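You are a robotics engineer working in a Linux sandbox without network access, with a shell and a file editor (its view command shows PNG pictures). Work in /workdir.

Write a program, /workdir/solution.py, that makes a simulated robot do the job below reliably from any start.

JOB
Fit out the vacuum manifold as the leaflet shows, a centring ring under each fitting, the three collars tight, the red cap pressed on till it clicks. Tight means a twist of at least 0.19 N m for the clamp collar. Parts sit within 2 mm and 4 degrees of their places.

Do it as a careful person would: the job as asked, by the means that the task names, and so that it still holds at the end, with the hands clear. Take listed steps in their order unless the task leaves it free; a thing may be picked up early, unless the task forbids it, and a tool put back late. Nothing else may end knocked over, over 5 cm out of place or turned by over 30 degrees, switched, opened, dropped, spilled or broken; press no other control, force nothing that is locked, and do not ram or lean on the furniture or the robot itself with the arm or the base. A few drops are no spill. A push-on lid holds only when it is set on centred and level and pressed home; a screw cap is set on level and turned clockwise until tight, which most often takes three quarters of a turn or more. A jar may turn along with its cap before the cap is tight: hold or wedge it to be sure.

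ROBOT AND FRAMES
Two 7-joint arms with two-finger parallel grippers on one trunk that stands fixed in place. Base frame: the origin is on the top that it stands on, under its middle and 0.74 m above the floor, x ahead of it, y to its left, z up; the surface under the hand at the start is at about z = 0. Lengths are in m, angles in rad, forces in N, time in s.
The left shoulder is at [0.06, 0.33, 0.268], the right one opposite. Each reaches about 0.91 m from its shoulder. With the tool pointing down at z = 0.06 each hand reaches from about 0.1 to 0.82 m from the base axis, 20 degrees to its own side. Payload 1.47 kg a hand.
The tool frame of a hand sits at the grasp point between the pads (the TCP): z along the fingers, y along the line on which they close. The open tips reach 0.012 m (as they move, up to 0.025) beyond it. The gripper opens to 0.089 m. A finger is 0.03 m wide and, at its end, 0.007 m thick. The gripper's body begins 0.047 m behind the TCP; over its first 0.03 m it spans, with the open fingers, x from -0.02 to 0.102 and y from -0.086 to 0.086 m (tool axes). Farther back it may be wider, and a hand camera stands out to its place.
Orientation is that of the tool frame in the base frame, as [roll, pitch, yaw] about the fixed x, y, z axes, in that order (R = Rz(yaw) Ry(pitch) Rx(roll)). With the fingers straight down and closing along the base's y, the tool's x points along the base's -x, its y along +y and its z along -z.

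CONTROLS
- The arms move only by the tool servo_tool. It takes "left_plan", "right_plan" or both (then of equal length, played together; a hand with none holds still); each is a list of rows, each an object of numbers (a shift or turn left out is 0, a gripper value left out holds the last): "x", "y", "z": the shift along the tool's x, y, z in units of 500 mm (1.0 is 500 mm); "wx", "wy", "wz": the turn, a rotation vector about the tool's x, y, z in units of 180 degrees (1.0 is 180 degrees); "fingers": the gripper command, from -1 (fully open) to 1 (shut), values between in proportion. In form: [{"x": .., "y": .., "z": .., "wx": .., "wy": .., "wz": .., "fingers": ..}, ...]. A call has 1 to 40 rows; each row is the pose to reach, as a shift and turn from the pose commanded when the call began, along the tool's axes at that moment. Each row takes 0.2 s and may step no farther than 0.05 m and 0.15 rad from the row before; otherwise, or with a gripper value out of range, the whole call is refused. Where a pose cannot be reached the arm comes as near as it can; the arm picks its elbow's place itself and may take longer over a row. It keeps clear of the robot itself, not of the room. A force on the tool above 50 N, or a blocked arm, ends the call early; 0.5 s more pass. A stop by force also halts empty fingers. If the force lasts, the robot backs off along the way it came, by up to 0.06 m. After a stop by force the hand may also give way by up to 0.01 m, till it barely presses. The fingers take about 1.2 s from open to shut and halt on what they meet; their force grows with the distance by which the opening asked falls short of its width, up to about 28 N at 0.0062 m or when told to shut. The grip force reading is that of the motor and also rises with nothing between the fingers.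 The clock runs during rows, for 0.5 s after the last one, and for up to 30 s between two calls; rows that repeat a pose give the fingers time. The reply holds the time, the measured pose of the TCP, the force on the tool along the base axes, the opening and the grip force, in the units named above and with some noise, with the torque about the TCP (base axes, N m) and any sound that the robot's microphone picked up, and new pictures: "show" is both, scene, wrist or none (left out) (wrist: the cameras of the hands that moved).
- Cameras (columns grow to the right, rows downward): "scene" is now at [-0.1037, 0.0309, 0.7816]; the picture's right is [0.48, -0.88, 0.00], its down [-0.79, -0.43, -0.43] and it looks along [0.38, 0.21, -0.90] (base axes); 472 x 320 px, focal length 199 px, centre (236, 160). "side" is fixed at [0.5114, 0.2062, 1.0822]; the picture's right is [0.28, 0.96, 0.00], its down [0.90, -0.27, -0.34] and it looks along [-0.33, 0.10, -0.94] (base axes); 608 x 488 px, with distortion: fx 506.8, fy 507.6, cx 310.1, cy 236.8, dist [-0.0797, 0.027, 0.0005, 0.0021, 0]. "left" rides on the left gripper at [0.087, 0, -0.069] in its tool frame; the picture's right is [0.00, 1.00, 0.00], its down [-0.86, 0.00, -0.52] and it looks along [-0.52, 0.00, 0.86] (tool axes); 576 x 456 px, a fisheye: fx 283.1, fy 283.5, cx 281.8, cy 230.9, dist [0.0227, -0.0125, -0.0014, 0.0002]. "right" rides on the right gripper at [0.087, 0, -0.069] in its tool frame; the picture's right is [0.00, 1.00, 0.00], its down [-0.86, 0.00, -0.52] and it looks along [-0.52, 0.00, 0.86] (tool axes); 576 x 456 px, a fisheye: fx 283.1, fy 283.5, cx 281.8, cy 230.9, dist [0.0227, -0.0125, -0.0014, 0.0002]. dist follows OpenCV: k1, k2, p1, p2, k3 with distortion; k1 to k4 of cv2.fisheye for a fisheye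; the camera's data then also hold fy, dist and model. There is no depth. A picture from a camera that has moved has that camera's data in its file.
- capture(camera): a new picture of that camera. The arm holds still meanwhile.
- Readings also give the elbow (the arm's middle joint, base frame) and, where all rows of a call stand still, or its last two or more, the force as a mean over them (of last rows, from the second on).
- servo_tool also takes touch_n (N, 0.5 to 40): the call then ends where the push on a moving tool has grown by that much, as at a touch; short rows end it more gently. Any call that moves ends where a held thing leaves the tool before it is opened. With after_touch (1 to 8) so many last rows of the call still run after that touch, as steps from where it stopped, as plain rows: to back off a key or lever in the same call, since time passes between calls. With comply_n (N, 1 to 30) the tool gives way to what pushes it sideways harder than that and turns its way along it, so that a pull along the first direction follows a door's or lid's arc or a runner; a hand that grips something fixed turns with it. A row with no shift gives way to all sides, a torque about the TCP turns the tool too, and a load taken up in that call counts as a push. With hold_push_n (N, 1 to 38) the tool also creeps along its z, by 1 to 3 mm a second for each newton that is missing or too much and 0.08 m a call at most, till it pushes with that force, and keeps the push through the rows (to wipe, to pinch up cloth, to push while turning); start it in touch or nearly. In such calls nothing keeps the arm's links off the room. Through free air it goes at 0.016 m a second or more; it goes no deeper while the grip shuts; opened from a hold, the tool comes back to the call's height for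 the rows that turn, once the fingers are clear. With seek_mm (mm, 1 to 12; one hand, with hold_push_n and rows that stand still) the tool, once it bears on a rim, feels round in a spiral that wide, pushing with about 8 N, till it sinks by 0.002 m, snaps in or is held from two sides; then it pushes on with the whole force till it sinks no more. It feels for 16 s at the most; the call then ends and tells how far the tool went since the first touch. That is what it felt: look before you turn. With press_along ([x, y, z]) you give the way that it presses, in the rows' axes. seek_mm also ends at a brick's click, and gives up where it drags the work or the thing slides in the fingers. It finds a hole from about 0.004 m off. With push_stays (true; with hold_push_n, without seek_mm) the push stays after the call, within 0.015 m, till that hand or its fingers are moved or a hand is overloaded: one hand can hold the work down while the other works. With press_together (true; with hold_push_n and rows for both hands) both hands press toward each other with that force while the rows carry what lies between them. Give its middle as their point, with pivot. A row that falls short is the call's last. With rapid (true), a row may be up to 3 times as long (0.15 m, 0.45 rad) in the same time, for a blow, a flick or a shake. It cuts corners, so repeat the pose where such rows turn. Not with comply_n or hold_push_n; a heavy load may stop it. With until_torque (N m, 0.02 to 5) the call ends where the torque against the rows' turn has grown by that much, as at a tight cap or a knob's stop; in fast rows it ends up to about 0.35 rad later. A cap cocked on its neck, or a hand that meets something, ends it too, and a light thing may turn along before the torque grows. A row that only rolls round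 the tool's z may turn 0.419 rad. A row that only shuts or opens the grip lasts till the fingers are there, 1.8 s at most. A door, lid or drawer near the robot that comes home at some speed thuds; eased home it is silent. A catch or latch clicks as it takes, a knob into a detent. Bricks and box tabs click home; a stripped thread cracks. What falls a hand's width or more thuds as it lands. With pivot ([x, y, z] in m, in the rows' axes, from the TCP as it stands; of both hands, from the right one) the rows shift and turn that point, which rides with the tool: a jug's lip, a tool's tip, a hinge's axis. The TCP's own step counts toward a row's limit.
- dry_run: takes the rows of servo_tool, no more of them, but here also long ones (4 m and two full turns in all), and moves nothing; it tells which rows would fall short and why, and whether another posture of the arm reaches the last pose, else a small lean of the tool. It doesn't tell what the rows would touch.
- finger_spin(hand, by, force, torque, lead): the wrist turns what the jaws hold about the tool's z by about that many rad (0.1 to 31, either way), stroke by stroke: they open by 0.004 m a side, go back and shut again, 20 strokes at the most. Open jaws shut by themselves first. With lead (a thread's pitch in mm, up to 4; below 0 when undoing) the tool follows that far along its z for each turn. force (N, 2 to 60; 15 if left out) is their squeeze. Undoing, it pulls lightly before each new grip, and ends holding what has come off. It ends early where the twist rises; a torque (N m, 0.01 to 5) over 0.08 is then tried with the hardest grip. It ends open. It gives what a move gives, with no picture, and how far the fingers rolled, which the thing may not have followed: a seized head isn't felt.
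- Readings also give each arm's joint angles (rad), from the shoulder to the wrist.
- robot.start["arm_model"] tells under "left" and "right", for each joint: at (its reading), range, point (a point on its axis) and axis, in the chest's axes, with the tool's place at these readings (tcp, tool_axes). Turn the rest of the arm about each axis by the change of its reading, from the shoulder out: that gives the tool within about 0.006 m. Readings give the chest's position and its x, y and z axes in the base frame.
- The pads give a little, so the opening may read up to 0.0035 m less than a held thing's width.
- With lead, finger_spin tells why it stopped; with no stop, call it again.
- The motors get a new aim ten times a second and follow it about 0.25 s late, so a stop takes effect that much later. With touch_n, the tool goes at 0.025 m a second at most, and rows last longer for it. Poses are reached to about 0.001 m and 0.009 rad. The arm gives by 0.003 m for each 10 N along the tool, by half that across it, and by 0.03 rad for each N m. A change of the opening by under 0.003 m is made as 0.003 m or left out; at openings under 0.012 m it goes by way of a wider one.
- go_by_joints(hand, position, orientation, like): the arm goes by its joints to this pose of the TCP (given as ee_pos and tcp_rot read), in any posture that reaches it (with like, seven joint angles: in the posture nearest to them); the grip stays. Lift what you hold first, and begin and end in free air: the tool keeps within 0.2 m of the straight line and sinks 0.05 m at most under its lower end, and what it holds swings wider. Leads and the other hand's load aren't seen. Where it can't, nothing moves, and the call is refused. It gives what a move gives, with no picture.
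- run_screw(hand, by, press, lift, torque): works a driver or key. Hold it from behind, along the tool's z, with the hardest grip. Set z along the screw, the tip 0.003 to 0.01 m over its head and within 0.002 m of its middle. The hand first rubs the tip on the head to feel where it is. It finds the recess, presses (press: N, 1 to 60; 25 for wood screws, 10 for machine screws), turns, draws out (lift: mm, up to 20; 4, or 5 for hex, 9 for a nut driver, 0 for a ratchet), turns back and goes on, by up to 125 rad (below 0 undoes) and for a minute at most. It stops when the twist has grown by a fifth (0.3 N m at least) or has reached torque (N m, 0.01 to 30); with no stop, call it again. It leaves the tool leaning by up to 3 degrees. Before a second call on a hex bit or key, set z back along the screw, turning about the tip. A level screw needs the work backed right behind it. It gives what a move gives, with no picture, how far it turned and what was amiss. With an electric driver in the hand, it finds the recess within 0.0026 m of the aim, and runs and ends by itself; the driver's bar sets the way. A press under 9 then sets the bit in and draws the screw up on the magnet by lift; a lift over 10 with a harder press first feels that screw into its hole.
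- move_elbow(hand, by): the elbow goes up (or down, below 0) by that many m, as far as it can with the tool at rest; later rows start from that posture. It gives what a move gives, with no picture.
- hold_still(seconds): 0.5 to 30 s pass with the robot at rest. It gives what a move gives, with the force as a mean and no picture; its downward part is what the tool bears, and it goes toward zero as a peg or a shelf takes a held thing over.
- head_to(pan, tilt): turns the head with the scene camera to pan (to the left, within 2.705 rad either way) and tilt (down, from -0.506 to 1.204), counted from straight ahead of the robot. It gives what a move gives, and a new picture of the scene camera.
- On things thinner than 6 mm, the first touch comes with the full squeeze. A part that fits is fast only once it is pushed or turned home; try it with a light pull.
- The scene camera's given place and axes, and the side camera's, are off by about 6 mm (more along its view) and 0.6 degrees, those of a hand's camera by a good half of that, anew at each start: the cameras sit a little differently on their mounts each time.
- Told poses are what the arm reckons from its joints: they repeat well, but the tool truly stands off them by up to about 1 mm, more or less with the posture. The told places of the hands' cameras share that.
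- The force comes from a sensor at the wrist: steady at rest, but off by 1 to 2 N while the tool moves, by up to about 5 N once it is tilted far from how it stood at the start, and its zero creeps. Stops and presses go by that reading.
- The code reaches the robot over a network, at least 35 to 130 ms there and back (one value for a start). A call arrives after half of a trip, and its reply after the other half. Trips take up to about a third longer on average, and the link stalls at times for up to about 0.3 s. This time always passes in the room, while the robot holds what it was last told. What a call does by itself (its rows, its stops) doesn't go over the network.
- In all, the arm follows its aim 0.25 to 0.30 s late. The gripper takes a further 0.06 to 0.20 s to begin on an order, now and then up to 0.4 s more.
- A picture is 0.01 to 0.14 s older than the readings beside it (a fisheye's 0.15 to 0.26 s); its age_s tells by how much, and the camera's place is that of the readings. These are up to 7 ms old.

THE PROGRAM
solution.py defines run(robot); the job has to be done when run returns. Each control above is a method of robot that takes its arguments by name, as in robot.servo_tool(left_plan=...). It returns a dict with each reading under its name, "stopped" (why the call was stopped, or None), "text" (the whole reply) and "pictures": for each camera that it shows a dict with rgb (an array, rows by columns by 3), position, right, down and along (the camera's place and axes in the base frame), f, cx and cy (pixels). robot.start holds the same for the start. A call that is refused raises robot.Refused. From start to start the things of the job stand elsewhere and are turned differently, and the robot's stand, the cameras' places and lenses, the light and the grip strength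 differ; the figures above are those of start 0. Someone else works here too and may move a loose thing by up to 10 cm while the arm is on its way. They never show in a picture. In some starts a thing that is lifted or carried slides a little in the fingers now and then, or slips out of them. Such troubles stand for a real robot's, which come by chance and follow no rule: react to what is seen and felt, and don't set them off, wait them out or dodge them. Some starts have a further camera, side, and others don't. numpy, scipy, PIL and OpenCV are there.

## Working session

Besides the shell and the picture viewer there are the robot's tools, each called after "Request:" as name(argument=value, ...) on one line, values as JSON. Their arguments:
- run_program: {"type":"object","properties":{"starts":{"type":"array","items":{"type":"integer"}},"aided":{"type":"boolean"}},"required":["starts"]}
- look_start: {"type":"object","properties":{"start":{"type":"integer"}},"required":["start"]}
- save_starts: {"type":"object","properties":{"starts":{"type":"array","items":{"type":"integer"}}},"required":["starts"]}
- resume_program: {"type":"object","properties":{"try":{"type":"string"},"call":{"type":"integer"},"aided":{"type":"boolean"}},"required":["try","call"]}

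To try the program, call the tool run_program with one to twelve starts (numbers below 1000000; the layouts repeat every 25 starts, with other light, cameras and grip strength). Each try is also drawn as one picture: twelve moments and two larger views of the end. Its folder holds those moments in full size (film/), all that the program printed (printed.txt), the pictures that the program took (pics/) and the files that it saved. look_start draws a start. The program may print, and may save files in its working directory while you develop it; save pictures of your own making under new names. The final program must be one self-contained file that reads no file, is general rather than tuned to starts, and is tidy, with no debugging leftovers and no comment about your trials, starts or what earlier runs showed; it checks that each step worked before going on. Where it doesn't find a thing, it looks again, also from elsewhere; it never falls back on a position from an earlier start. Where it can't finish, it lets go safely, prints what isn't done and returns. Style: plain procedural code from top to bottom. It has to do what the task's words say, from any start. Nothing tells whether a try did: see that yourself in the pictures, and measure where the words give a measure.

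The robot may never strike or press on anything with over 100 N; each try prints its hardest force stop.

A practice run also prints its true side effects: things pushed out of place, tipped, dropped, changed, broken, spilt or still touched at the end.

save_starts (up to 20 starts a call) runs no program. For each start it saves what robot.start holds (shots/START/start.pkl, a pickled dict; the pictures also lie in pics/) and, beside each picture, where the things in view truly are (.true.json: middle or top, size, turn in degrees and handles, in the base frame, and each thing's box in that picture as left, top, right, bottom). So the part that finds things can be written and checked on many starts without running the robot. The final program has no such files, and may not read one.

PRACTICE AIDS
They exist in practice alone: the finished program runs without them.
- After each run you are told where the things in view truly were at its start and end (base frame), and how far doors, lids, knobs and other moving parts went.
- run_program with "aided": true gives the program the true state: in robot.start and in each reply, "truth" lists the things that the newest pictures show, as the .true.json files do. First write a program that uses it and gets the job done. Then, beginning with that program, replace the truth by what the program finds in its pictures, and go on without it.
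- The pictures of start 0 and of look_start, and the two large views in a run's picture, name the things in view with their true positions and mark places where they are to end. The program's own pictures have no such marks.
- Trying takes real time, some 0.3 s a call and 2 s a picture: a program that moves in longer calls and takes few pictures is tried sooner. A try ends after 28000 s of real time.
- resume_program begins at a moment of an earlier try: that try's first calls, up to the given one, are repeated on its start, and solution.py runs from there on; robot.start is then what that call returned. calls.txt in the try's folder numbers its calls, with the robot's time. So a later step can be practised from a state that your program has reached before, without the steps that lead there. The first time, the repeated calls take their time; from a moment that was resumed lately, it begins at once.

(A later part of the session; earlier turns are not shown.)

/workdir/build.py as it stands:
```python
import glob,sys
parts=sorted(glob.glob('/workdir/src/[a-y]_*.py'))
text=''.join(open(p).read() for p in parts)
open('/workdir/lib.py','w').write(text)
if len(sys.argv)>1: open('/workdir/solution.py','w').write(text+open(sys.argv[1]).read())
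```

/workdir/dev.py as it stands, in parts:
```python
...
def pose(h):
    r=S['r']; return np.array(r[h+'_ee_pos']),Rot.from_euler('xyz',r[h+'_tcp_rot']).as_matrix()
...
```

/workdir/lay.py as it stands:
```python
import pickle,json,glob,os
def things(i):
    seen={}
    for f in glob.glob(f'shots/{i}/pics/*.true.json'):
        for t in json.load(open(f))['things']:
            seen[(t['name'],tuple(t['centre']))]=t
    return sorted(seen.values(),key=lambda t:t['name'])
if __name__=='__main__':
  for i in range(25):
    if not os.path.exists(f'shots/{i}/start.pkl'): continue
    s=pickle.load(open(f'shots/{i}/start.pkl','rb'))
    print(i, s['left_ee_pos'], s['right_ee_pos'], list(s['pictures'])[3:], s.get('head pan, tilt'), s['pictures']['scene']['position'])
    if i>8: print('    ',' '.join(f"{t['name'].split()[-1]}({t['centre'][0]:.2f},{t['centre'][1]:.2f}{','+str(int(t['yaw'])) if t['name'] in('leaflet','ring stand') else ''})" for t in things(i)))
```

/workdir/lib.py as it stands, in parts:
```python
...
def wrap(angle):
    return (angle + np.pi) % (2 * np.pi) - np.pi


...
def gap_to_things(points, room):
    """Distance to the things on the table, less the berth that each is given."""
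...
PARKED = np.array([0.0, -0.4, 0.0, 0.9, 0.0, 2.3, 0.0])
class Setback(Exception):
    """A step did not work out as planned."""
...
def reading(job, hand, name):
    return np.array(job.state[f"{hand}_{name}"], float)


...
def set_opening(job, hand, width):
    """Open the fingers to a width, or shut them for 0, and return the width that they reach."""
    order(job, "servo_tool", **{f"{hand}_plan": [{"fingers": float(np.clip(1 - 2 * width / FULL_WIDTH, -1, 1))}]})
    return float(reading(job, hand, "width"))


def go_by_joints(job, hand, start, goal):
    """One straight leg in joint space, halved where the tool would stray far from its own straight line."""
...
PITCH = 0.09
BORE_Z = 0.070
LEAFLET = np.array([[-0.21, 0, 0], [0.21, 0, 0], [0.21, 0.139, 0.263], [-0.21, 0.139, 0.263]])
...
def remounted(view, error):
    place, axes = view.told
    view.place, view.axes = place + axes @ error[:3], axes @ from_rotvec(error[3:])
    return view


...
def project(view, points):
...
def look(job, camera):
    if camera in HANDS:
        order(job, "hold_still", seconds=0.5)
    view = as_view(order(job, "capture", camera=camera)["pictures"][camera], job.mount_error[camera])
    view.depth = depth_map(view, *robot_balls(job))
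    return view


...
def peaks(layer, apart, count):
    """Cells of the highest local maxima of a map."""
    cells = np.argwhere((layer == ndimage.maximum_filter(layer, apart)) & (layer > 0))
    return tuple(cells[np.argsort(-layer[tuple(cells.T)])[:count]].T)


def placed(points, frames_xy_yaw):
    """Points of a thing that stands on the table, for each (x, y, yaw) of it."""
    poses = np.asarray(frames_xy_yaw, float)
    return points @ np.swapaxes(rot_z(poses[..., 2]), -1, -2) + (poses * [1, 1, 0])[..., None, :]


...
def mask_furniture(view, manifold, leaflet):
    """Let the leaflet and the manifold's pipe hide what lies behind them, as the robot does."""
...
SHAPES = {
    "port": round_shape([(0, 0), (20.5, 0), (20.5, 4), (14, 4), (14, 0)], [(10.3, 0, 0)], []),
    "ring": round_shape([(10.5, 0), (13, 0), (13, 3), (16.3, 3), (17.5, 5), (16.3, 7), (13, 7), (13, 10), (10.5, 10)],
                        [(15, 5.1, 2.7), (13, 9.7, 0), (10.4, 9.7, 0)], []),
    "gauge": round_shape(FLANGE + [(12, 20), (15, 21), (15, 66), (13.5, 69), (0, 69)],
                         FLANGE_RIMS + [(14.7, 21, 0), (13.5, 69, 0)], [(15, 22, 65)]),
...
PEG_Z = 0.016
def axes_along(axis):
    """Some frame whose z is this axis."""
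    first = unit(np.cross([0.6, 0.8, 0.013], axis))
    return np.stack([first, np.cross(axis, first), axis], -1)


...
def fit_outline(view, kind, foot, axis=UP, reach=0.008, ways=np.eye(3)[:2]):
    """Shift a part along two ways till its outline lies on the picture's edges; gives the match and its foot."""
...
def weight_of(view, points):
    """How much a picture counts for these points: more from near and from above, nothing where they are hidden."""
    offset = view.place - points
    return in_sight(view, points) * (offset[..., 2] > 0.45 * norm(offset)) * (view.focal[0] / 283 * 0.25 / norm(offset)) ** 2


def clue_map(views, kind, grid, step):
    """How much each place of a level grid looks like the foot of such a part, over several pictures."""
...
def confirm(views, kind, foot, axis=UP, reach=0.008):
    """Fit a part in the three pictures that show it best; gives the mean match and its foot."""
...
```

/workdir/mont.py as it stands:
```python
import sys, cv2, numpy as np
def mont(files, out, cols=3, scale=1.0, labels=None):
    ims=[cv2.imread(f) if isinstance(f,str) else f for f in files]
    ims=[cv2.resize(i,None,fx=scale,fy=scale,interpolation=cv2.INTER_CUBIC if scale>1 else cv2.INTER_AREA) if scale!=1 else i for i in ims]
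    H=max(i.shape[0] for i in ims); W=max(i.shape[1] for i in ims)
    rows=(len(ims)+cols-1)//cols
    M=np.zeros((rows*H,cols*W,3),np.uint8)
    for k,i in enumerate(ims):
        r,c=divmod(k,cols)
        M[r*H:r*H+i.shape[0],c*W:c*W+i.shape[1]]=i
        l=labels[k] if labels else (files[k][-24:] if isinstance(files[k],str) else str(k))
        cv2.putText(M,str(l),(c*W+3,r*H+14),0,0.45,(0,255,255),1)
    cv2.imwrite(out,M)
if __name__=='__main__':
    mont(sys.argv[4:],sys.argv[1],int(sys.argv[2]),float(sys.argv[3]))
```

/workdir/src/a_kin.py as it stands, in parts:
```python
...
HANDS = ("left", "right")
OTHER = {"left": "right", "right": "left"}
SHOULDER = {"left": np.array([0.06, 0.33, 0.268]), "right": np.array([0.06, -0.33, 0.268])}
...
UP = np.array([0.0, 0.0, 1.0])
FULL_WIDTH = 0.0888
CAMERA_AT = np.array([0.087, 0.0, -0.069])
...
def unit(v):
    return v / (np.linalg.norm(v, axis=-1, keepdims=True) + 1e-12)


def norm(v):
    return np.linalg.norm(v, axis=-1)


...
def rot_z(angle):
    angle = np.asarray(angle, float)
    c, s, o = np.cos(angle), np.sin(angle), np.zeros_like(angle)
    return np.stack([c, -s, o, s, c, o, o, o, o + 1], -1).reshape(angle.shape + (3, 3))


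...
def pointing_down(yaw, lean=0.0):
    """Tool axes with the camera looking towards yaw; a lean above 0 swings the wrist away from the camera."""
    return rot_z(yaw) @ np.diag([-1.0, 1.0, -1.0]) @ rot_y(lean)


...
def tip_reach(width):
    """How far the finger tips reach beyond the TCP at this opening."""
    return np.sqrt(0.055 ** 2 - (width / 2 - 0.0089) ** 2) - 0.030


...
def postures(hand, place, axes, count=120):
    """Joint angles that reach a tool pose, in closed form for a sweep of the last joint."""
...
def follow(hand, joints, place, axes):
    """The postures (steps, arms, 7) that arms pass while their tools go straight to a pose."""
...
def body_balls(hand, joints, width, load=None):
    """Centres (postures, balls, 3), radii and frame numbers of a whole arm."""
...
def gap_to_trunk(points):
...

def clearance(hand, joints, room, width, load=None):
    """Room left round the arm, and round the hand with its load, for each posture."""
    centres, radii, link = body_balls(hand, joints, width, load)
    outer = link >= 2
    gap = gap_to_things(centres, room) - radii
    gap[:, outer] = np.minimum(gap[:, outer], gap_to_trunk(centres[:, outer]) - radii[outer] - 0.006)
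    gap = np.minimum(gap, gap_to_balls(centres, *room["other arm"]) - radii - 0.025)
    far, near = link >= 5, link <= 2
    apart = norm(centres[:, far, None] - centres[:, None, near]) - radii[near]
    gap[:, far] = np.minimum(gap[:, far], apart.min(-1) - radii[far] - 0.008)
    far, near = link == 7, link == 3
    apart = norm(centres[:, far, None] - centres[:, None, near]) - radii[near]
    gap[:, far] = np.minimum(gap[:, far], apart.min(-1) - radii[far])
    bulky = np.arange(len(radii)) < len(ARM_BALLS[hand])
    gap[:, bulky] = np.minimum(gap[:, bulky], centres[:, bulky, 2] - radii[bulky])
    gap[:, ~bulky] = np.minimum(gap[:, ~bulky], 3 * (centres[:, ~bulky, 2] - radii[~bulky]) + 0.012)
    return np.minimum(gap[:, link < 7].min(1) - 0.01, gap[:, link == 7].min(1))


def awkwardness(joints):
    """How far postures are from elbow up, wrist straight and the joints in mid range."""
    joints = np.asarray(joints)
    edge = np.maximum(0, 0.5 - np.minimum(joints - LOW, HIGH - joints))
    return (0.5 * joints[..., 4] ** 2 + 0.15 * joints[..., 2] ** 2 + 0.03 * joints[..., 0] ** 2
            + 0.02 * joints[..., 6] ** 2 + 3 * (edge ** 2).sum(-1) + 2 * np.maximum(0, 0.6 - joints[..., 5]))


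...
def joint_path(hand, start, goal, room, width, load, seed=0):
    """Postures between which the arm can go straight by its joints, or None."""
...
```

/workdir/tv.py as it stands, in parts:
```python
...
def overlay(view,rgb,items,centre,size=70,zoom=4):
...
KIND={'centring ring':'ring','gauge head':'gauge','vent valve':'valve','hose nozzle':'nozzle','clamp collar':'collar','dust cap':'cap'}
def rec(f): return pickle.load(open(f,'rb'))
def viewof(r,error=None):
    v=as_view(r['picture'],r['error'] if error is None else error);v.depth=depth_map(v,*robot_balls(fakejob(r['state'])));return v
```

View /workdir/v/leaf.png

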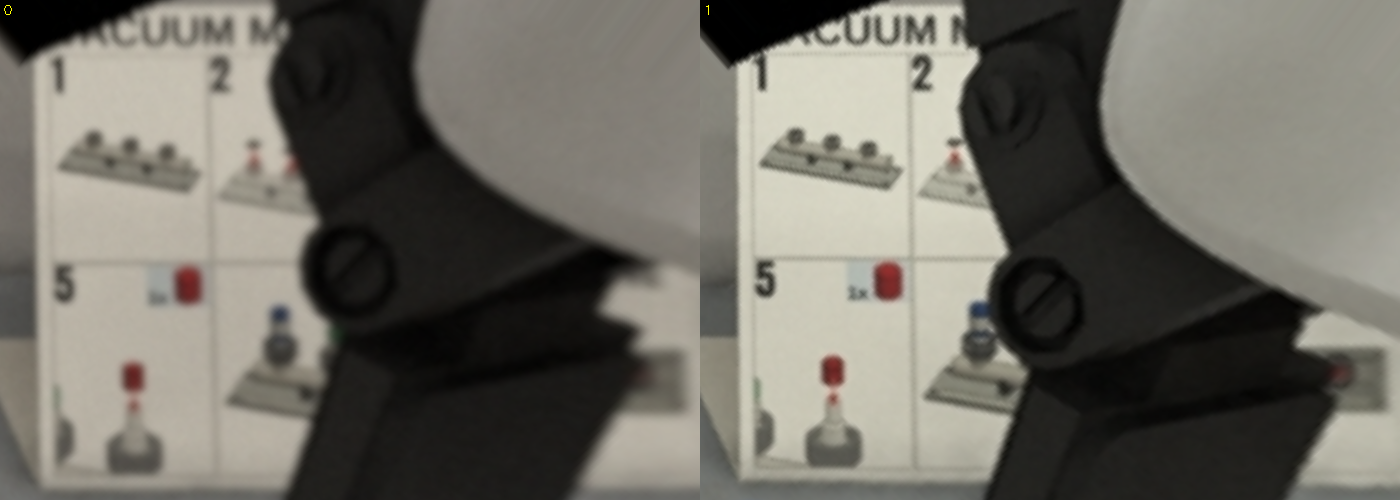

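```bash
cd /workdir && cat > src/e_room.py <<'EOF'


# ---------------------------------------------------------------- getting about

PORT_TOP = 0.074
WORK_AREA = np.array([[-0.58, -0.30], [0.58, 0.36]])
BACK_LIMIT = 0.47
CLUTTER_TOP = 0.07
SWINGS = np.linspace(-2.8, 2.8, 15)


def block(pose, low, high):
    """The six planes of a box that is given in the frame (x, y, yaw) of a thing on the table."""
    axes, origin = rot_z(pose[2]).T, pose * [1, 1, 0]
    return np.vstack([np.c_[axes, axes @ origin + high], np.c_[-axes, -(axes @ origin + low)]])


def port_place(manifold, port):
    return placed(np.array([[(port - 1) * PITCH, 0, BORE_Z]]), manifold)[0]


def room_for(job, hand, without=(), cluttered=False):
    """What an arm has to keep clear of, with the other arm as a bare column; cluttered fills the table."""
    face = unit(np.cross(LEAFLET[1] - LEAFLET[0], LEAFLET[3] - LEAFLET[0])) @ rot_z(job.leaflet[2]).T
    solids = [np.vstack([block(job.leaflet, [-0.225, -0.012, -1], [0.225, 0.21, 0.275]),
                         np.append(face, face[:2] @ job.leaflet[:2] + 0.012)]),
              block(job.manifold, [-2, BACK_LIMIT, -1], [2, 2, 2]),
              block(job.manifold, [-0.156, -0.057, -1], [0.156, 0.037, 0.008])]
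    if cluttered:
        solids.append(block(job.manifold, [-2, -2, -1], [2, 2, CLUTTER_TOP]))
    elif job.stand is not None:
        solids.append(block(job.stand, [-0.102, -0.03, -1], [0.102, 0.03, PEG_Z - 0.005]))
    posts = [(*port_place(job.manifold, port)[:2], 0.021, PORT_TOP) for port in range(3) if port not in without]
    capsules = [(*placed(np.array([[-0.12, 0, 0.036], [0.12, 0, 0.036]]), job.manifold), 0.021)]
    for part in job.parts:
        shape = SHAPES[part.kind]
        if part.foot is None or part in without:
            continue
        if part.axis[2] < 0.9:
            capsules.append((part.foot, part.foot + part.axis * shape.height, shape.radius))
        else:
            posts += [(*part.foot[:2], radius, part.foot[2] + top) for radius, top in shape.steps]
    column = SHOULDER[OTHER[hand]] + np.arange(-0.2, 0.61, 0.05)[:, None] * UP
    return {"posts": posts, "capsules": capsules, "solids": solids, "other arm": (column, np.where(column[:, 2] < 0.2, 0.03, 0.065))}


def beside_other_arm(job, hand, room):
    centres, radii, _ = body_balls(OTHER[hand], reading(job, OTHER[hand], "joint angles"), reading(job, OTHER[hand], "width"))
    return {**room, "other arm": (centres[0], radii)}


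def ranked_postures(job, hand, pose, room, width, load=None, margin=0.004):
    """Postures for a tool pose that keep a margin to everything, the best first, with their costs."""
    joints = postures(hand, *pose, count=60)
    costs = awkwardness(joints) + 0.02 * norm(joints - reading(job, hand, "joint angles")) ** 2
    joints, costs = joints[np.argsort(costs)[:40]], np.sort(costs)[:40]
    if not len(joints) or clearance(hand, joints[:1], room, width, load, hand_only=True)[0] < margin:
        return joints[:0], costs[:0]
    gaps = clearance(hand, joints, room, width, load)
    costs = costs + 60 * np.maximum(0, 0.02 - gaps)
    ranks = [k for k in np.argsort(costs) if gaps[k] >= margin]
    return joints[ranks], costs[ranks]


def drive(job, hand, goal):
    start = reading(job, hand, "joint angles")
    room = beside_other_arm(job, hand, room_for(job, hand, cluttered=True))
    path = joint_path(hand, start, goal, room, reading(job, hand, "width"), job.load[hand])
    if path is None:
        raise Setback(f"no free way for the {hand} arm")
    for joints in path:
        go_by_joints(job, hand, start, joints)
        start = joints


def parked_choice(job, hand, needed):
    """The upright posture of an arm that leaves most room for these postures of the other, and that room."""
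    now = reading(job, hand, "joint angles")
    choices = np.tile(PARKED, (len(SWINGS) + 1, 1))
    choices[:, 0], choices[:, 6] = np.append(now[0], SWINGS), now[6] if job.parked[hand] else now[6] / 2
    centres, radii, _ = body_balls(OTHER[hand], needed, FULL_WIDTH)
    room = room_for(job, hand)
    room["other arm"] = (centres.reshape(-1, 3), np.tile(radii, len(centres)))
    gaps = clearance(hand, choices, room, FULL_WIDTH)
    best = np.argmax(np.minimum(gaps, 0.025) - 0.001 * np.abs(choices[:, 0] - now[0]))
    return choices[best], gaps[best]


def park(job, hand, needed=()):
    """Stand an arm upright, swung away from where the other arm is and needs to go."""
    joints, gap = parked_choice(job, hand, np.vstack([reading(job, OTHER[hand], "joint angles"), *needed]))
    if gap < 0:
        joints, _ = parked_choice(job, hand, needed)
        park(job, OTHER[hand], [joints])
    if norm(joints - reading(job, hand, "joint angles")) > 0.1:
        drive(job, hand, joints)
    job.parked[hand] = True


def travel(job, hand, goal, later=()):
    park(job, OTHER[hand], [goal, *later])
    job.parked[hand] = False
    drive(job, hand, goal)


def viewpoint(job, hand, target, distance, yaws, slant):
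    """The cheapest posture from which the hand's camera has a free look at a point, with its cost."""
    room = room_for(job, hand, cluttered=True)
    best = (np.inf, None)
    for yaw in yaws:
        axes = pointing_down(yaw)
        eye = target - distance * axes @ [-np.sin(slant), 0, np.cos(slant)]
        sight = np.linspace(target + 0.03 * unit(eye - target), eye, 25)
        if gap_to_trunk(sight).min() < 0.012 or (sight @ room["solids"][0][:, :3].T - room["solids"][0][:, 3]).max(1).min() < 0:
            continue
        joints, costs = ranked_postures(job, hand, (eye - axes @ CAMERA_AT, axes), room, FULL_WIDTH, margin=0.015)
        if len(joints) and costs[0] < best[0] and parked_choice(job, OTHER[hand], joints[:1])[1] > 0.005:
            best = (costs[0], joints[0])
    return best


def look_from(job, hand, joints):
    travel(job, hand, joints)
    if reading(job, hand, "width") < FULL_WIDTH - 0.005:
        set_opening(job, hand, FULL_WIDTH)
    return look(job, hand)


def calibrate(job, hand):
    """Look at the bores from all sides, and from that find how the camera sits and where the manifold is."""
    middle = port_place(job.manifold, 1)
    stations = [viewpoint(job, hand, middle, distance, yaw + np.array([-0.25, 0, 0.25]), slant)[1]
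                for yaw, (distance, slant) in zip(np.arange(8) * np.pi / 4, itertools.cycle([(0.16, 0.5), (0.27, 0.3)]))]
    views = [look_from(job, hand, joints) for joints in sorted((j for j in stations if j is not None), key=lambda j: j[6])]
    solve_mount(job, hand, views)
    return views


def solve_mount(job, hand, views):
    guess = np.concatenate([job.mount_error[hand], job.manifold])

    def misses(values):
        pixels = [project(remounted(view, values[:6]), port_place(values[6:], port)) - pixel for view, port, pixel in seen]
        return np.concatenate(pixels + [values[:6] / [0.01, 0.01, 0.01, 0.02, 0.02, 0.02]])

    for reach in (0.028, 0.004, 0.002):
        seen = []
        for view, port in itertools.product(views, range(3)):
            score, centre = fit_outline(remounted(view, guess[:6]), "port", port_place(guess[6:], port), reach=reach)
            if score > 0.4:
                seen.append((view, port, project(view, centre)))
        if len(seen) < 8:
            raise Setback(f"the {hand} camera does not make out the ports")
        guess = least_squares(misses, guess, loss="cauchy", f_scale=max(0.5, reach * 150), x_scale=0.001).x
    if np.median(np.abs(misses(guess))) > 0.8:
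        raise Setback(f"the {hand} camera's views of the ports disagree")
    job.mount_error[hand], job.manifold, job.manifold_for[hand] = guess[:6], guess[6:], guess[6:]
EOF
cat > src/g_plan.py <<'EOF'


# ---------------------------------------------------------------- planning a transfer

# How each part is taken: height of the finger tips over its foot, and its width there.
GRIP = {"ring": (0.0025, 0.035), "gauge": (0.040, 0.030), "valve": (0.037, 0.0267), "nozzle": (0.012, 0.024),
        "collar": (0.014, 0.0534), "cap": (0.006, 0.021)}
# Height of each part's foot when it is let go on a port.
SEAT_Z = {"ring": 0.0715, "gauge": 0.078, "valve": 0.078, "nozzle": 0.078, "collar": 0.0735, "cap": 0.1155}
YAWS = np.arange(24) * np.pi / 12
LEANS = (0.0, 0.25, -0.25, 0.5, -0.5, 0.8, -0.8)


class Part:
    """A part's kind, the middle of its foot (None while it is held or lost), its axis, and the port it sits on."""

    def __init__(self, kind):
        self.kind, self.foot, self.axis, self.port = kind, None, UP, None


def opening_for(kind):
    return GRIP[kind][1] + 0.016


def grasp_pose(kind, foot, yaw, lean):
    height, width = GRIP[kind]
    axes = pointing_down(yaw, lean)
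    return foot + (height + 0.009 * abs(np.sin(lean))) * UP - axes[:, 2] * tip_reach(width), axes


def load_balls(kind, foot, axis):
    """Balls (x, y, z, radius) that cover a part."""
    shape, rows = SHAPES[kind], []
    for z in np.linspace(0.006, shape.height - 0.004, 1 + int(shape.height / 0.018)):
        radius = max(r for r, top in shape.steps if top > z - 0.005)
        ring = rot_z(np.arange(6) * np.pi / 3) @ [max(radius - 0.007, 0), 0, z]
        rows.append(np.c_[foot + ring @ axes_along(axis).T, np.full(6, 0.008)])
    return np.vstack(rows)


def way_out(job, hand, pose, ways, room, width, load):
    """The best posture for a pose from which the tool can go straight by one of some shifts."""
    joints, costs = (found[:4] for found in ranked_postures(job, hand, pose, room, width))
    for shift in ways if len(joints) else ():
        passed, reached = follow(hand, joints, pose[0] + shift, pose[1])
        gaps = clearance(hand, passed.reshape(-1, 7), room, width, load).reshape(len(passed), -1)
        for k in np.flatnonzero(reached & (gaps.min(0) > 0.002) & (gaps[-1] > 0.008)):
            return SimpleNamespace(cost=costs[k] + 40 * np.maximum(0, 0.02 - gaps[:, k]).mean(), pose=pose, shift=shift,
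                                   near=joints[k], above=passed[-1, k])
    return None


def best_way(job, hand, kind, foot, lean, rise, without, slanted):
    """The best way for a hand to come at a part that stands at foot, or to set it there."""
    room, ways = room_for(job, hand, without), []
    for yaw in YAWS:
        place, axes = grasp_pose(kind, foot, yaw, lean)
        load = load_balls(kind, (foot - place) @ axes, UP @ axes) if slanted else None
        shifts = [axes[:, 2] * rise / axes[2, 2], rise * UP] if slanted and lean else [rise * UP]
        ways.append(way_out(job, hand, (place, axes), shifts, room, opening_for(kind), load))
    for way in sorted((way for way in ways if way), key=lambda way: way.cost)[:6]:
        if parked_choice(job, OTHER[hand], [way.near, way.above])[1] > 0.003:
            return way
    return None


def stack_on(job, port):
    return [part for part in job.parts if part.port == port]


def way_to_port(job, hand, kind, port, lean):
    stack = stack_on(job, port)
    top = max([PORT_TOP + 0.04] + [part.foot[2] + SHAPES[part.kind].height for part in stack])
    foot = np.append(port_place(job.manifold, port)[:2], SEAT_Z[kind])
    return best_way(job, hand, kind, foot, lean, top + 0.05 - foot[2], [port] + (stack if kind == "cap" else []), False)


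def way_to_part(job, hand, part, lean):
    return best_way(job, hand, part.kind, part.foot, lean, max(0.1 - part.foot[2], 0.08), [part], True)
EOF
python3 - <<'EOF'
import re
p='/workdir/src/a_kin.py';s=open(p).read()
s=s.replace('''def clearance(hand, joints, room, width, load=None):
    """Room left round the arm, and round the hand with its load, for each posture."""''','''def clearance(hand, joints, room, width, load=None, hand_only=False):
    """Room left round the arm and the hand with its load, for each posture."""''')
s=s.replace('''    return np.minimum(gap[:, link < 7].min(1) - 0.01, gap[:, link == 7].min(1))''','''    return np.minimum(gap[:, link < 7].min(1) - 0.01, gap[:, link == 7].min(1))''')
s=s.replace('''    far, near = link >= 5, link <= 2
''','''    if hand_only:
        return gap[:, link == 7].min(1)
    far, near = link >= 5, link <= 2
''')
open(p,'w').write(s)
EOF
cat > f1.py <<'EOF'
from tv import *
import sys
from multiprocessing import Pool
CAL={}
for d in sorted(glob.glob('runs/01[345]*')):
    if os.path.exists(d+'/cal.pkl'): CAL[int(d.split('start')[1])%25]=rec(d+'/cal.pkl')
MAN=rec('manifolds.pkl')
def layout(i):
    T=things(i);job=SimpleNamespace(state={},parts=[],parked={h:True for h in HANDS},load={h:None for h in HANDS})
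    for h in HANDS: job.state[h+'_joint angles']=PARKED.copy();job.state[h+'_width']=FULL_WIDTH
    job.manifold=CAL[i][1]['left'] if i in CAL else np.array(MAN[i][-1] if len(MAN[i])==2 else MAN[i])
    for t in T:
        if t['name'] in KIND:
            p=Part(KIND[t['name']]);p.foot=np.array(t['centre'][:2]+[t['foot_top_z'][0]]);job.parts.append(p)
        if t['name']=='ring stand': job.stand=np.array(t['centre'][:2]+[np.radians(t['yaw'])])
        if t['name']=='leaflet':
            y=np.radians(t['yaw']);job.leaflet=np.append(np.array(t['centre'][:2])-rot_z(y)[:2,1]*0.096,y)
    if i in CAL: job.leaflet=CAL[i][2]
    return job
def test(i):
    try: job=layout(i)
    except Exception as e: return f'{i} -- {e!r}'
    out=f'{i:2d} n={len(job.parts)} ';t0=time.time()
    for kind,port in [('ring',0),('ring',1),('ring',2),('gauge',0),('valve',1),('nozzle',2),('collar',0),('collar',1),('collar',2),('cap',2)]:
        c=[p for p in job.parts if p.kind==kind and p.port is None]
        if not c: out+=f'{kind[:3]}? ';continue
        part=c[0];got=None
        for lean in LEANS:
            for h in HANDS:
                a=way_to_part(job,h,part,lean)
                if a:
                    b=way_to_port(job,h,kind,port,lean)
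                    if b and (got is None or a.cost+b.cost<got[0]): got=(a.cost+b.cost,h,lean)
            if got: break
        out+=(f'{got[1][0]}{got[0]:.1f}'+(f'/{kind[:3]}{got[2]}' if got[2] else '') if got else f'FAIL-{kind}{part.foot[:2]}')+' '
        part.port=port;part.foot=np.append(port_place(job.manifold,port)[:2],SEAT_Z[kind])
    return out+'%.0fs'%(time.time()-t0)
if __name__=='__main__':
    with Pool(2) as P:
        for o in P.imap(test,[int(a) for a in sys.argv[1:]] or [i for i in range(25) if i!=17]): print(o,flush=True)
EOF
python3 build.py && OMP_NUM_THREADS=1 OPENBLAS_NUM_THREADS=1 python3 f1.py
```

```text
multiprocessing.pool.RemoteTraceback: 
"""
Traceback (most recent call last):
  File "/workdir/f1.py", line 30, in test
    a=way_to_part(job,h,part,lean)
  File "/workdir/lib.py", line 944, in way_to_part
    return best_way(job, hand, part.kind, part.foot, lean, max(0.1 - part.foot[2], 0.08), [part], True)
  File "/workdir/lib.py", line 920, in best_way
    room, ways = room_for(job, hand, without), []
                 ~~~~~~~~^^^^^^^^^^^^^^^^^^^^
  File "/workdir/lib.py", line 739, in room_for
    elif job.stand is not None:
         ^^^^^^^^^
AttributeError: 'types.SimpleNamespace' object has no attribute 'stand'. Did you mean: 'state'?
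"""

The above exception was the direct cause of the following exception:

Traceback (most recent call last):
  File "/workdir/f1.py", line 40, in <module>
    for o in P.imap(test,[int(a) for a in sys.argv[1:]] or [i for i in range(25) if i!=17]): print(o,flush=True)
             ~~~~~~^^^^^^^^^^^^^^^^^^^^^^^^^^^^^^^^^^^^^^^^^^^^^^^^^^^^^^^^^^^^^^^^^^^^^^^^
AttributeError: 'types.SimpleNamespace' object has no attribute 'stand'
```

```bash
cd /workdir && cat > lay2.py <<'EOF'
from tv import *
ALL={}
for i in range(25):
    if i!=17: ALL[i]={(t['name'],round(t['centre'][0],2),round(t['centre'][1],2)):t for t in things(i)}
for d in sorted(glob.glob('runs/01[2345]*')):
    i=int(d.split('start')[1])%25
    if i==17 or not os.path.exists(d+'/cal.pkl'): continue
    for f in sorted(glob.glob(d+'/v*.pkl')):
        for t in rec(f)['truth']:
            if not any(u['name']==t['name'] and norm(np.subtract(u['centre'],t['centre']))<0.02 for u in ALL[i].values()):
                ALL[i][(t['name'],round(t['centre'][0],2),round(t['centre'][1],2))]=t
ALL={i:list(v.values()) for i,v in ALL.items()}
pickle.dump(ALL,open('all.pkl','wb'));print({i:len(v) for i,v in ALL.items()})
print(list(rec('manifolds.pkl').items())[:2])
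EOF
python3 lay2.py; sed -i 's/T=things(i);job=SimpleNamespace(state/T=rec("all.pkl")[i];job=SimpleNamespace(stand=None,state/' f1.py;  OMP_NUM_THREADS=1 OPENBLAS_NUM_THREADS=1 python3 f1.py
```

```text
{0: 12, 1: 12, 2: 12, 3: 12, 4: 12, 5: 12, 6: 12, 7: 12, 8: 12, 9: 12, 10: 12, 11: 12, 12: 12, 13: 12, 14: 12, 15: 12, 16: 12, 18: 12, 19: 12, 20: 12, 21: 11, 22: 12, 23: 12, 24: 12}
[(0, array([ 0.2527,  0.1927, -1.5818])), (1, array([ 0.264 , -0.2493, -0.7778]))]
 0 n=10 l2.5 l2.1 l6.7 l0.7 r0.7 l7.7/noz-0.25 r1.2 l0.9 r0.5 r0.3 11s
 1 n=10 l1.3 l1.2 l1.0 l0.4 l0.3 r2.2 r1.9 r1.5 r1.5 r0.5 12s
 2 n=10 l1.3 l1.7 l1.7 r0.2 l8.5 l0.9 r2.0 r1.5 r0.4 l6.9 12s
 3 n=10 l2.4 l2.0 l1.9 l0.8 l1.0 l1.0 r1.5 r0.5 l0.6 r1.3/cap-0.25 13s
 4 n=10 l1.3 l1.6 l1.7 r0.2 l0.5 l0.9 l7.5 r0.9 r1.5 r1.2/cap-0.25 11s
 5 n=10 l1.1 l1.4 l1.5 r0.6 l0.8 r0.7 r1.0 l1.6 r0.5/col-0.25 r0.6 12s
 6 n=10 l1.3 l2.0 l2.5 l0.4 r0.2 l1.5 l1.5 r0.7 r0.7 r0.9/cap-0.25 12s
 7 n=10 l1.3 l1.1 l1.0 l0.4 r1.4/val0.25 r1.2 r2.7 r1.3 r0.7 r0.6 13s
 8 n=10 l1.2 l1.5 l1.6 l0.3 r0.3 r0.7 l1.1 l0.9 r0.5 r0.6 14s
 9 n=10 l1.2 l2.0 l2.5 l6.5 l0.6 l1.5 r1.0 l2.2 l8.4/col0.25 r0.6 11s
10 n=10 r1.2 r1.7 l1.3/rin-0.25 r0.3 r0.6 l2.1 l1.5 r6.5 r9.1 l0.3 14s
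11 n=10 l1.2 l1.5 l1.6 l0.3 r1.2 r0.8 l8.5/col0.25 r1.5 r0.4 l0.7 12s
12 n=10 l1.3 l1.6 l1.8 r0.2 l0.4 r1.0 l1.3 l1.0/col-0.25 r1.6 l9.2 13s
13 n=10 l1.3 l2.0 l2.6 l0.4 l6.6 l1.7 l1.4 l2.0 r0.7 l1.1/cap-0.5 11s
14 n=10 l1.3 l1.6 l1.7 r0.2 l1.6 r1.0 r8.2 l7.5/col0.25 r0.7 r1.6/cap0.5 12s
15 n=10 l1.3 l1.6 l1.6 r0.3 l9.5 r0.8 l7.8 r1.9/col-0.25 l0.8 r0.9/cap-0.5 13s
16 n=10 l2.6 l2.4 l6.7 l8.4 l0.6 r2.2/noz0.25 l1.7 r0.5 l0.8 r0.5 12s
18 n=10 l3.1 l6.8 l7.0 r1.6/gau0.8 r0.3 r1.4 l1.3 l0.9 l0.5 r1.2 13s
19 n=10 l1.3 l1.5 r1.0 r0.4 l0.4 l1.4 l1.9/col-0.25 l9.6 r0.5 r0.8/cap-0.25 11s
20 n=10 l1.1 l1.4 l1.5 l7.6 l0.9 l1.0 l1.3 r1.4 r1.2 l0.6 11s
21 n=10 l1.5 l1.4 l2.1 l9.4 l7.0/val0.25 l0.9 r0.9 r0.6 l0.7 FAIL-cap[0.301 0.136] 11s
22 n=10 l1.3 l1.5 l1.6 l0.4 r0.2 l1.0 l2.0/col0.25 l2.2/col0.25 r1.7/col0.25 l0.6 11s
23 n=10 l2.7 l2.2 l6.7 l1.1 r0.3 l1.1 r0.9 l8.7 r0.9 l1.2 12s
24 n=10 l1.4 l1.7 l1.8 r0.4 l0.5 l0.9 r1.1 l8.5 r0.6 l1.7 11s
```

```bash
cd /workdir && cat > f2.py <<'EOF'
from f1 import *
job=layout(21);print(job.manifold,job.leaflet,(np.append(job.leaflet[:2]-job.manifold[:2],0)@rot_z(job.manifold[2])))
for kind,port in [('ring',0),('ring',1),('ring',2),('gauge',0),('valve',1),('nozzle',2),('collar',0),('collar',1),('collar',2)]:
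    part=[p for p in job.parts if p.kind==kind and p.port is None][0]
    part.port=port;part.foot=np.append(port_place(job.manifold,port)[:2],SEAT_Z[kind])
cap=[p for p in job.parts if p.kind=='cap'][0];print((cap.foot-job.manifold*[1,1,0])@rot_z(job.manifold[2]))
for lean in (0,.25,-.25,.4,-.4,.5,-.5,.65,-.65,.8,-.8):
    o=[]
    for h in HANDS:
        room=room_for(job,h,[cap]);b=(-1,0)
        for yaw in YAWS:
            J=postures(h,*grasp_pose('cap',cap.foot,yaw,lean),60)
            if len(J): b=max(b,(clearance(h,J,room,opening_for('cap')).max().round(3),round(wrap(yaw-job.manifold[2]),2)))
        o.append((float(b[0]),float(b[1]),bool(way_to_part(job,h,cap,lean)),bool(way_to_port(job,h,'cap',2,lean))))
    print(lean,o)
EOF
python3 f2.py
```

```text
[ 0.2673  0.2087 -1.5708] [ 0.5209  0.2202 -1.8151] [-0.0116  0.2535  0.    ]
[0.0727 0.0337 0.    ]
0 [(-0.015, 1.83, False, True), (-0.015, 1.83, False, True)]
0.25 [(-0.007, 1.57, False, True), (-0.007, 1.57, False, True)]
-0.25 [(-0.003, -1.31, False, True), (-0.003, -1.31, False, True)]
0.4 [(-0.01, 1.57, False, True), (-0.01, 1.57, False, True)]
-0.4 [(-0.002, -1.31, False, True), (-0.002, -1.31, False, True)]
0.5 [(-0.009, 1.57, False, True), (-0.009, 1.57, False, True)]
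-0.5 [(-0.002, -1.31, False, True), (-0.002, -1.31, False, True)]
0.65 [(-0.002, 1.83, False, True), (-0.002, 1.83, False, True)]
-0.65 [(-0.002, -1.31, False, True), (-0.002, -1.31, False, True)]
0.8 [(-0.001, 1.57, False, True), (-0.001, 1.57, False, True)]
-0.8 [(-0.004, -1.31, False, True), (-0.004, -1.31, False, True)]
```

```bash
cd /workdir && python3 - <<'EOF'
from f1 import *
for i in sorted(MAN):
    if i in CAL: print(i,MAN[i],CAL[i][1]['left']-MAN[i],CAL[i][1]['right']-CAL[i][1]['left'])
print([(t['name'],t['centre']) for t in rec('all.pkl')[21]])
EOF
ls runs/015_start46
```

```text
0 [ 0.2527  0.1927 -1.5818] [0.0005 0.0077 0.0076] [-0.0001 -0.0008  0.0064]
1 [ 0.264  -0.2493 -0.7778] [-0.0141  0.0031 -0.004 ] [-0.      0.0016 -0.0024]
2 [ 0.2487  0.186  -2.3483] [ 0.0006 -0.0108 -0.0041] [-0.0001 -0.0005  0.0001]
4 [ 0.2527  0.1793 -2.3484] [-0.0025 -0.0038 -0.0163] [-0.0012 -0.0007  0.0061]
5 [ 0.254   0.1833 -2.3484] [-0.0048 -0.0087 -0.0063] [ 0.001  -0.0007 -0.0118]
7 [ 0.2473 -0.2513 -0.7933] [0.0034 0.0058 0.0124] [-0.0006  0.0008 -0.0111]
8 [ 0.2387  0.1873 -2.3406] [ 0.0115 -0.0125 -0.0185] [-0.0014 -0.0003  0.0022]
9 [ 0.252   0.262  -2.3562] [-0.0022 -0.0172  0.0005] [-0.0002  0.0009  0.0069]
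11 [ 0.2453  0.1727 -2.3406] [ 0.0037  0.0027 -0.0139] [ 0.0004 -0.0011 -0.0001]
12 [ 0.2513  0.174  -2.3639] [-0.0022 -0.      0.0057] [ 0.001   0.0013 -0.0083]
13 [ 0.232   0.2453 -2.3482] [ 0.0182 -0.0002 -0.01  ] [ 0.0004  0.     -0.0026]
14 [ 0.2473  0.1733 -2.3406] [ 0.0027  0.0009 -0.0174] [-0.0002  0.0004 -0.0039]
18 [ 0.6213  0.1513 -1.4722] [-0.4183 -0.1017 -0.1015] [-0.0003  0.0013  0.0014]
19 [ 0.248   0.1773 -2.3641] [ 0.0013 -0.0017  0.0085] [ 0.0001 -0.0009  0.0036]
20 [ 0.2507  0.1707 -2.3562] [-0.0005  0.0042 -0.0072] [-0.0006  0.0006  0.0118]
22 [ 0.2573  0.1873 -2.3406] [-0.0074 -0.0127 -0.0149] [-0.0004  0.0003  0.0007]
24 [ 0.2507  0.1813 -2.3484] [-0.0013 -0.0073 -0.0081] [-0.0001  0.0009  0.003 ]
[('centring ring', [0.256, 0.554, 0.021]), ('centring ring', [0.252, 0.484, 0.021]), ('centring ring', [0.248, 0.414, 0.021]), ('clamp collar', [0.364, 0.062, 0.011]), ('clamp collar', [0.417, -0.126, 0.011]), ('clamp collar', [0.14, -0.092, 0.011]), ('dust cap', [0.301, 0.136, 0.012]), ('gauge head', [0.118, 0.441, 0.035]), ('hose nozzle', [0.455, 0.486, 0.027]), ('leaflet', [0.614, 0.197, 0.133]), ('vent valve', [0.011, 0.442, 0.028])]
calls.txt
film
film.png
pics
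printed.txt
solution.py
v001.pkl
v002.pkl
v003.pkl
```

```bash
cd /workdir && cat > t14.py <<'EOF'
from f1 import *
ims=[];lab=[]
def one(d):
    i=int(d.split('start')[1])%25
    E,M,Lf=rec(d+'/cal.pkl');M=M['left'];R=[rec(f) for f in sorted(glob.glob(d+'/v*.pkl'))[1:]]
    V=[mask_furniture(viewof(r,E[r['camera']]),M,Lf) for r in R]
    job=layout(i);noz=[p for p in job.parts if p.kind=='nozzle'][0]
    w=[weight_of(v,noz.foot+0.02*UP) for v in V];k=int(np.argmax(w))
    s,f=fit_outline(V[k],'nozzle',noz.foot)
    return overlay(V[k],R[k]['picture']['rgb'],[],f+0.02*UP,45,2.5),'%d w%.1f s%.2f'%(i,w[k],s)
D=[d for d in sorted(glob.glob('runs/01[345]*')) if os.path.exists(d+'/cal.pkl')]
with Pool(2) as P: o=P.map(one,D)
mont([a for a,b in o],'v/a.png',6,labels=[b for a,b in o])
EOF
OMP_NUM_THREADS=1 OPENBLAS_NUM_THREADS=1 python3 t14.py
```

```text
(no output)
```

View /workdir/v/a.png

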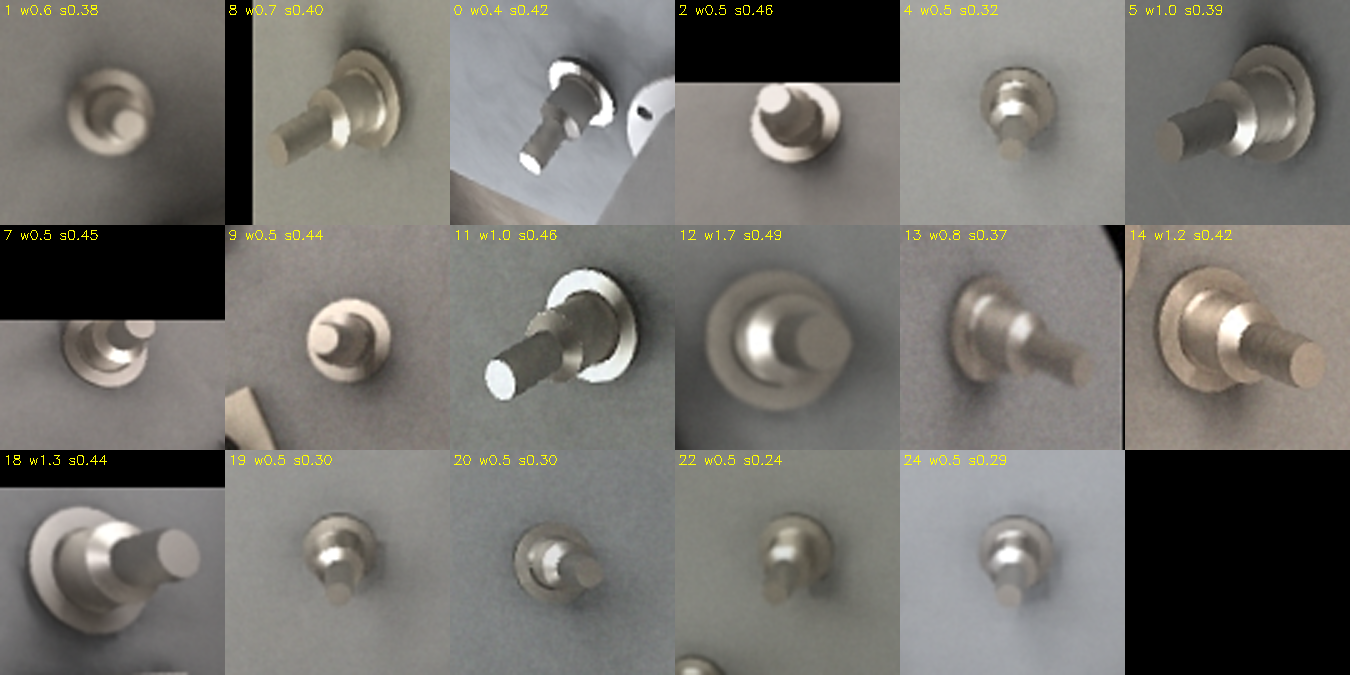

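```bash
cd /workdir && cat > src/f_find.py <<'EOF'


# ---------------------------------------------------------------- finding the parts

KIT = ["collar"] * 3 + ["gauge", "valve", "cap"] + ["ring"] * 3 + ["nozzle"]
# The least clue and the least match of the outline with which a part counts as found.
LEAST = {"ring": (0.3, 0.33), "gauge": (0.25, 0.25), "valve": (0.2, 0.25), "nozzle": (0.03, 0.26),
         "collar": (0.45, 0.28), "cap": (0.45, 0.3)}
GRID_STEP = 0.003


class Part:
    """A part's kind, the middle of its foot (None while it is held or lost), its axis, and the port it sits on."""

    def __init__(self, kind):
        self.kind, self.foot, self.axis, self.port = kind, None, UP, None


def work_grid(job):
    lines = (np.arange(low, high, GRID_STEP) for low, high in WORK_AREA.T)
    cells = np.stack(np.meshgrid(*lines, 0.0, indexing="ij"), -1)[:, :, 0]
    return placed(cells.reshape(-1, 3), job.manifold).reshape(cells.shape)


def free_table(job, points, without=()):
    """How far places on the table are from the furniture, the robot's trunk and the known parts."""
    room = room_for(job, "left", without)
    room["solids"] = room["solids"][:3]
    points = points * [1, 1, 0] + 0.007 * UP
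    return np.minimum(gap_to_things(points, room), gap_to_trunk(points))


def sightings(job, views, kind, grid, without=()):
    """Places (match, foot) on a grid where pictures may show a standing part of this kind, the likeliest first."""
    free = free_table(job, grid, without) > SHAPES[kind].radius - 0.006
    found = []
    for level in (PEG_Z, 0.0) if kind == "ring" else (0.0,):
        clues = clue_map(views, kind, grid + level * UP, GRID_STEP) * free
        cells = peaks(clues * (clues > LEAST[kind][0]), 7, 20 if kind == "nozzle" else 5)
        found += [confirm(views, kind, foot + level * UP) for foot in grid[cells]]
    found.sort(key=lambda sighting: -sighting[0])
    return [(match, foot) for k, (match, foot) in enumerate(found)
            if all(norm(foot - better) > 0.03 for _, better in found[:k])]


def note_stand(job):
    rings = np.array([part.foot for part in job.parts if part.kind == "ring" and part.foot is not None and part.foot[2] > 0.01])
    if job.stand is None and len(rings) == 3:
        along = np.linalg.svd(rings - rings.mean(0))[2][0]
        job.stand = np.append(rings.mean(0)[:2], np.arctan2(along[1], along[0]))
EOF
python3 - <<'EOF'
p='/workdir/src/g_plan.py';s=open(p).read()
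a=s.index('class Part');b=s.index('def opening_for')
open(p,'w').write(s[:a]+s[b:])
EOF
cat > t15.py <<'EOF'
from f1 import *
def one(d):
    i=int(d.split('start')[1])%25
    E,M,Lf=rec(d+'/cal.pkl');M=M['left'];R=[rec(f) for f in sorted(glob.glob(d+'/v*.pkl'))[1:]]
    V=[mask_furniture(viewof(r,E[r['camera']]),M,Lf) for r in R]
    job=layout(i);job.stand=None;T=job.parts;job.parts=[];g=work_grid(job);out='%2d'%i;t0=time.time()
    for kind in dict.fromkeys(KIT):
        S=sightings(job,V,kind,g);n=KIT.count(kind);tr=[t for t in T if t.kind==kind]
        ok=[s for s in S if min(norm(t.foot-s[1]) for t in tr)<0.007];bad=[s for s in S if min(norm(t.foot-s[1]) for t in tr)>=0.007]
        out+=' %s %s%.2f/%.2f'%(kind[:3],'MISS ' if len(ok)<n else '',min([s[0] for s in ok]+[9]),max([s[0] for s in bad]+[0]))
        if kind=='nozzle' and bad: out+=str(bad[0][1][:2].round(2))
        for s in ok:
            p=Part(kind);p.foot=s[1];job.parts.append(p)
    return out+' %.0fs'%(time.time()-t0)
D=[d for d in sorted(glob.glob('runs/01[345]*')) if os.path.exists(d+'/cal.pkl')]
with Pool(2) as P:
    for o in P.imap(one,D): print(o)
EOF
export OMP_NUM_THREADS=1 OPENBLAS_NUM_THREADS=1; python3 build.py; python3 t15.py
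```

```text
 1 col 0.64/0.00 gau 0.44/0.00 val 0.52/0.00 cap 0.66/0.00 rin 0.45/0.00 noz 0.25/0.21[-0.06  0.01] 6s
 8 col 0.38/0.00 gau 0.43/0.00 val 0.50/0.00 cap 0.69/0.00 rin 0.54/0.00 noz 0.39/0.14[0.37 0.32] 6s
 0 col 0.61/0.00 gau 0.42/0.00 val 0.55/0.00 cap 0.72/0.00 rin 0.53/0.00 noz 0.34/0.10[0.24 0.43] 6s
 2 col 0.46/0.00 gau 0.53/0.00 val 0.56/0.00 cap 0.69/0.00 rin 0.50/0.00 noz 0.36/0.13[0.37 0.32] 6s
 4 col 0.50/0.00 gau 0.48/0.00 val 0.43/0.00 cap 0.47/0.00 rin 0.54/0.00 noz 0.32/0.21[-0.05 -0.  ] 6s
 5 col 0.57/0.00 gau 0.58/0.00 val 0.41/0.00 cap 0.68/0.00 rin 0.47/0.00 noz 0.38/0.14[0.43 0.3 ] 6s
 7 col 0.66/0.00 gau 0.41/0.00 val 0.39/0.00 cap 0.66/0.00 rin 0.49/0.00 noz 0.23/0.16[-0.09 -0.06] 6s
 9 col 0.62/0.00 gau 0.57/0.00 val 0.44/0.00 cap 0.68/0.00 rin 0.51/0.00 noz 0.36/0.12[0.33 0.47] 5s
11 col 0.64/0.00 gau 0.41/0.00 val 0.52/0.00 cap 0.68/0.00 rin 0.52/0.00 noz 0.47/0.12[ 0.05 -0.02] 6s
12 col 0.60/0.00 gau 0.48/0.00 val 0.43/0.00 cap 0.69/0.00 rin 0.50/0.00 noz 0.22/0.20[-0.17  0.05] 6s
13 col 0.59/0.00 gau 0.43/0.00 val 0.47/0.00 cap 0.67/0.00 rin 0.49/0.00 noz 0.35/0.15[0.6  0.52] 6s
14 col 0.59/0.00 gau 0.43/0.00 val 0.47/0.00 cap 0.72/0.00 rin 0.46/0.00 noz 0.16/0.16[0.47 0.1 ] 6s
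18 col 0.54/0.00 gau 0.45/0.00 val 0.50/0.00 cap 0.70/0.00 rin 0.46/0.00 noz 0.45/0.12[0.21 0.47] 6s
19 col 0.55/0.21 gau 0.54/0.00 val 0.46/0.00 cap 0.68/0.00 rin 0.50/0.00 noz 0.35/0.11[0.61 0.45] 6s
20 col 0.52/0.00 gau 0.55/0.00 val 0.46/0.00 cap 0.66/0.00 rin 0.51/0.00 noz 0.37/0.17[ 0.34 -0.18] 6s
22 col 0.48/0.00 gau 0.52/0.00 val 0.46/0.00 cap 0.65/0.00 rin 0.49/0.00 noz 0.27/0.21[-0.11  0.08] 6s
24 col 0.57/0.00 gau 0.51/0.00 val 0.48/0.00 cap 0.66/0.00 rin 0.50/0.00 noz 0.30/0.12[ 0.34 -0.08] 6s
```

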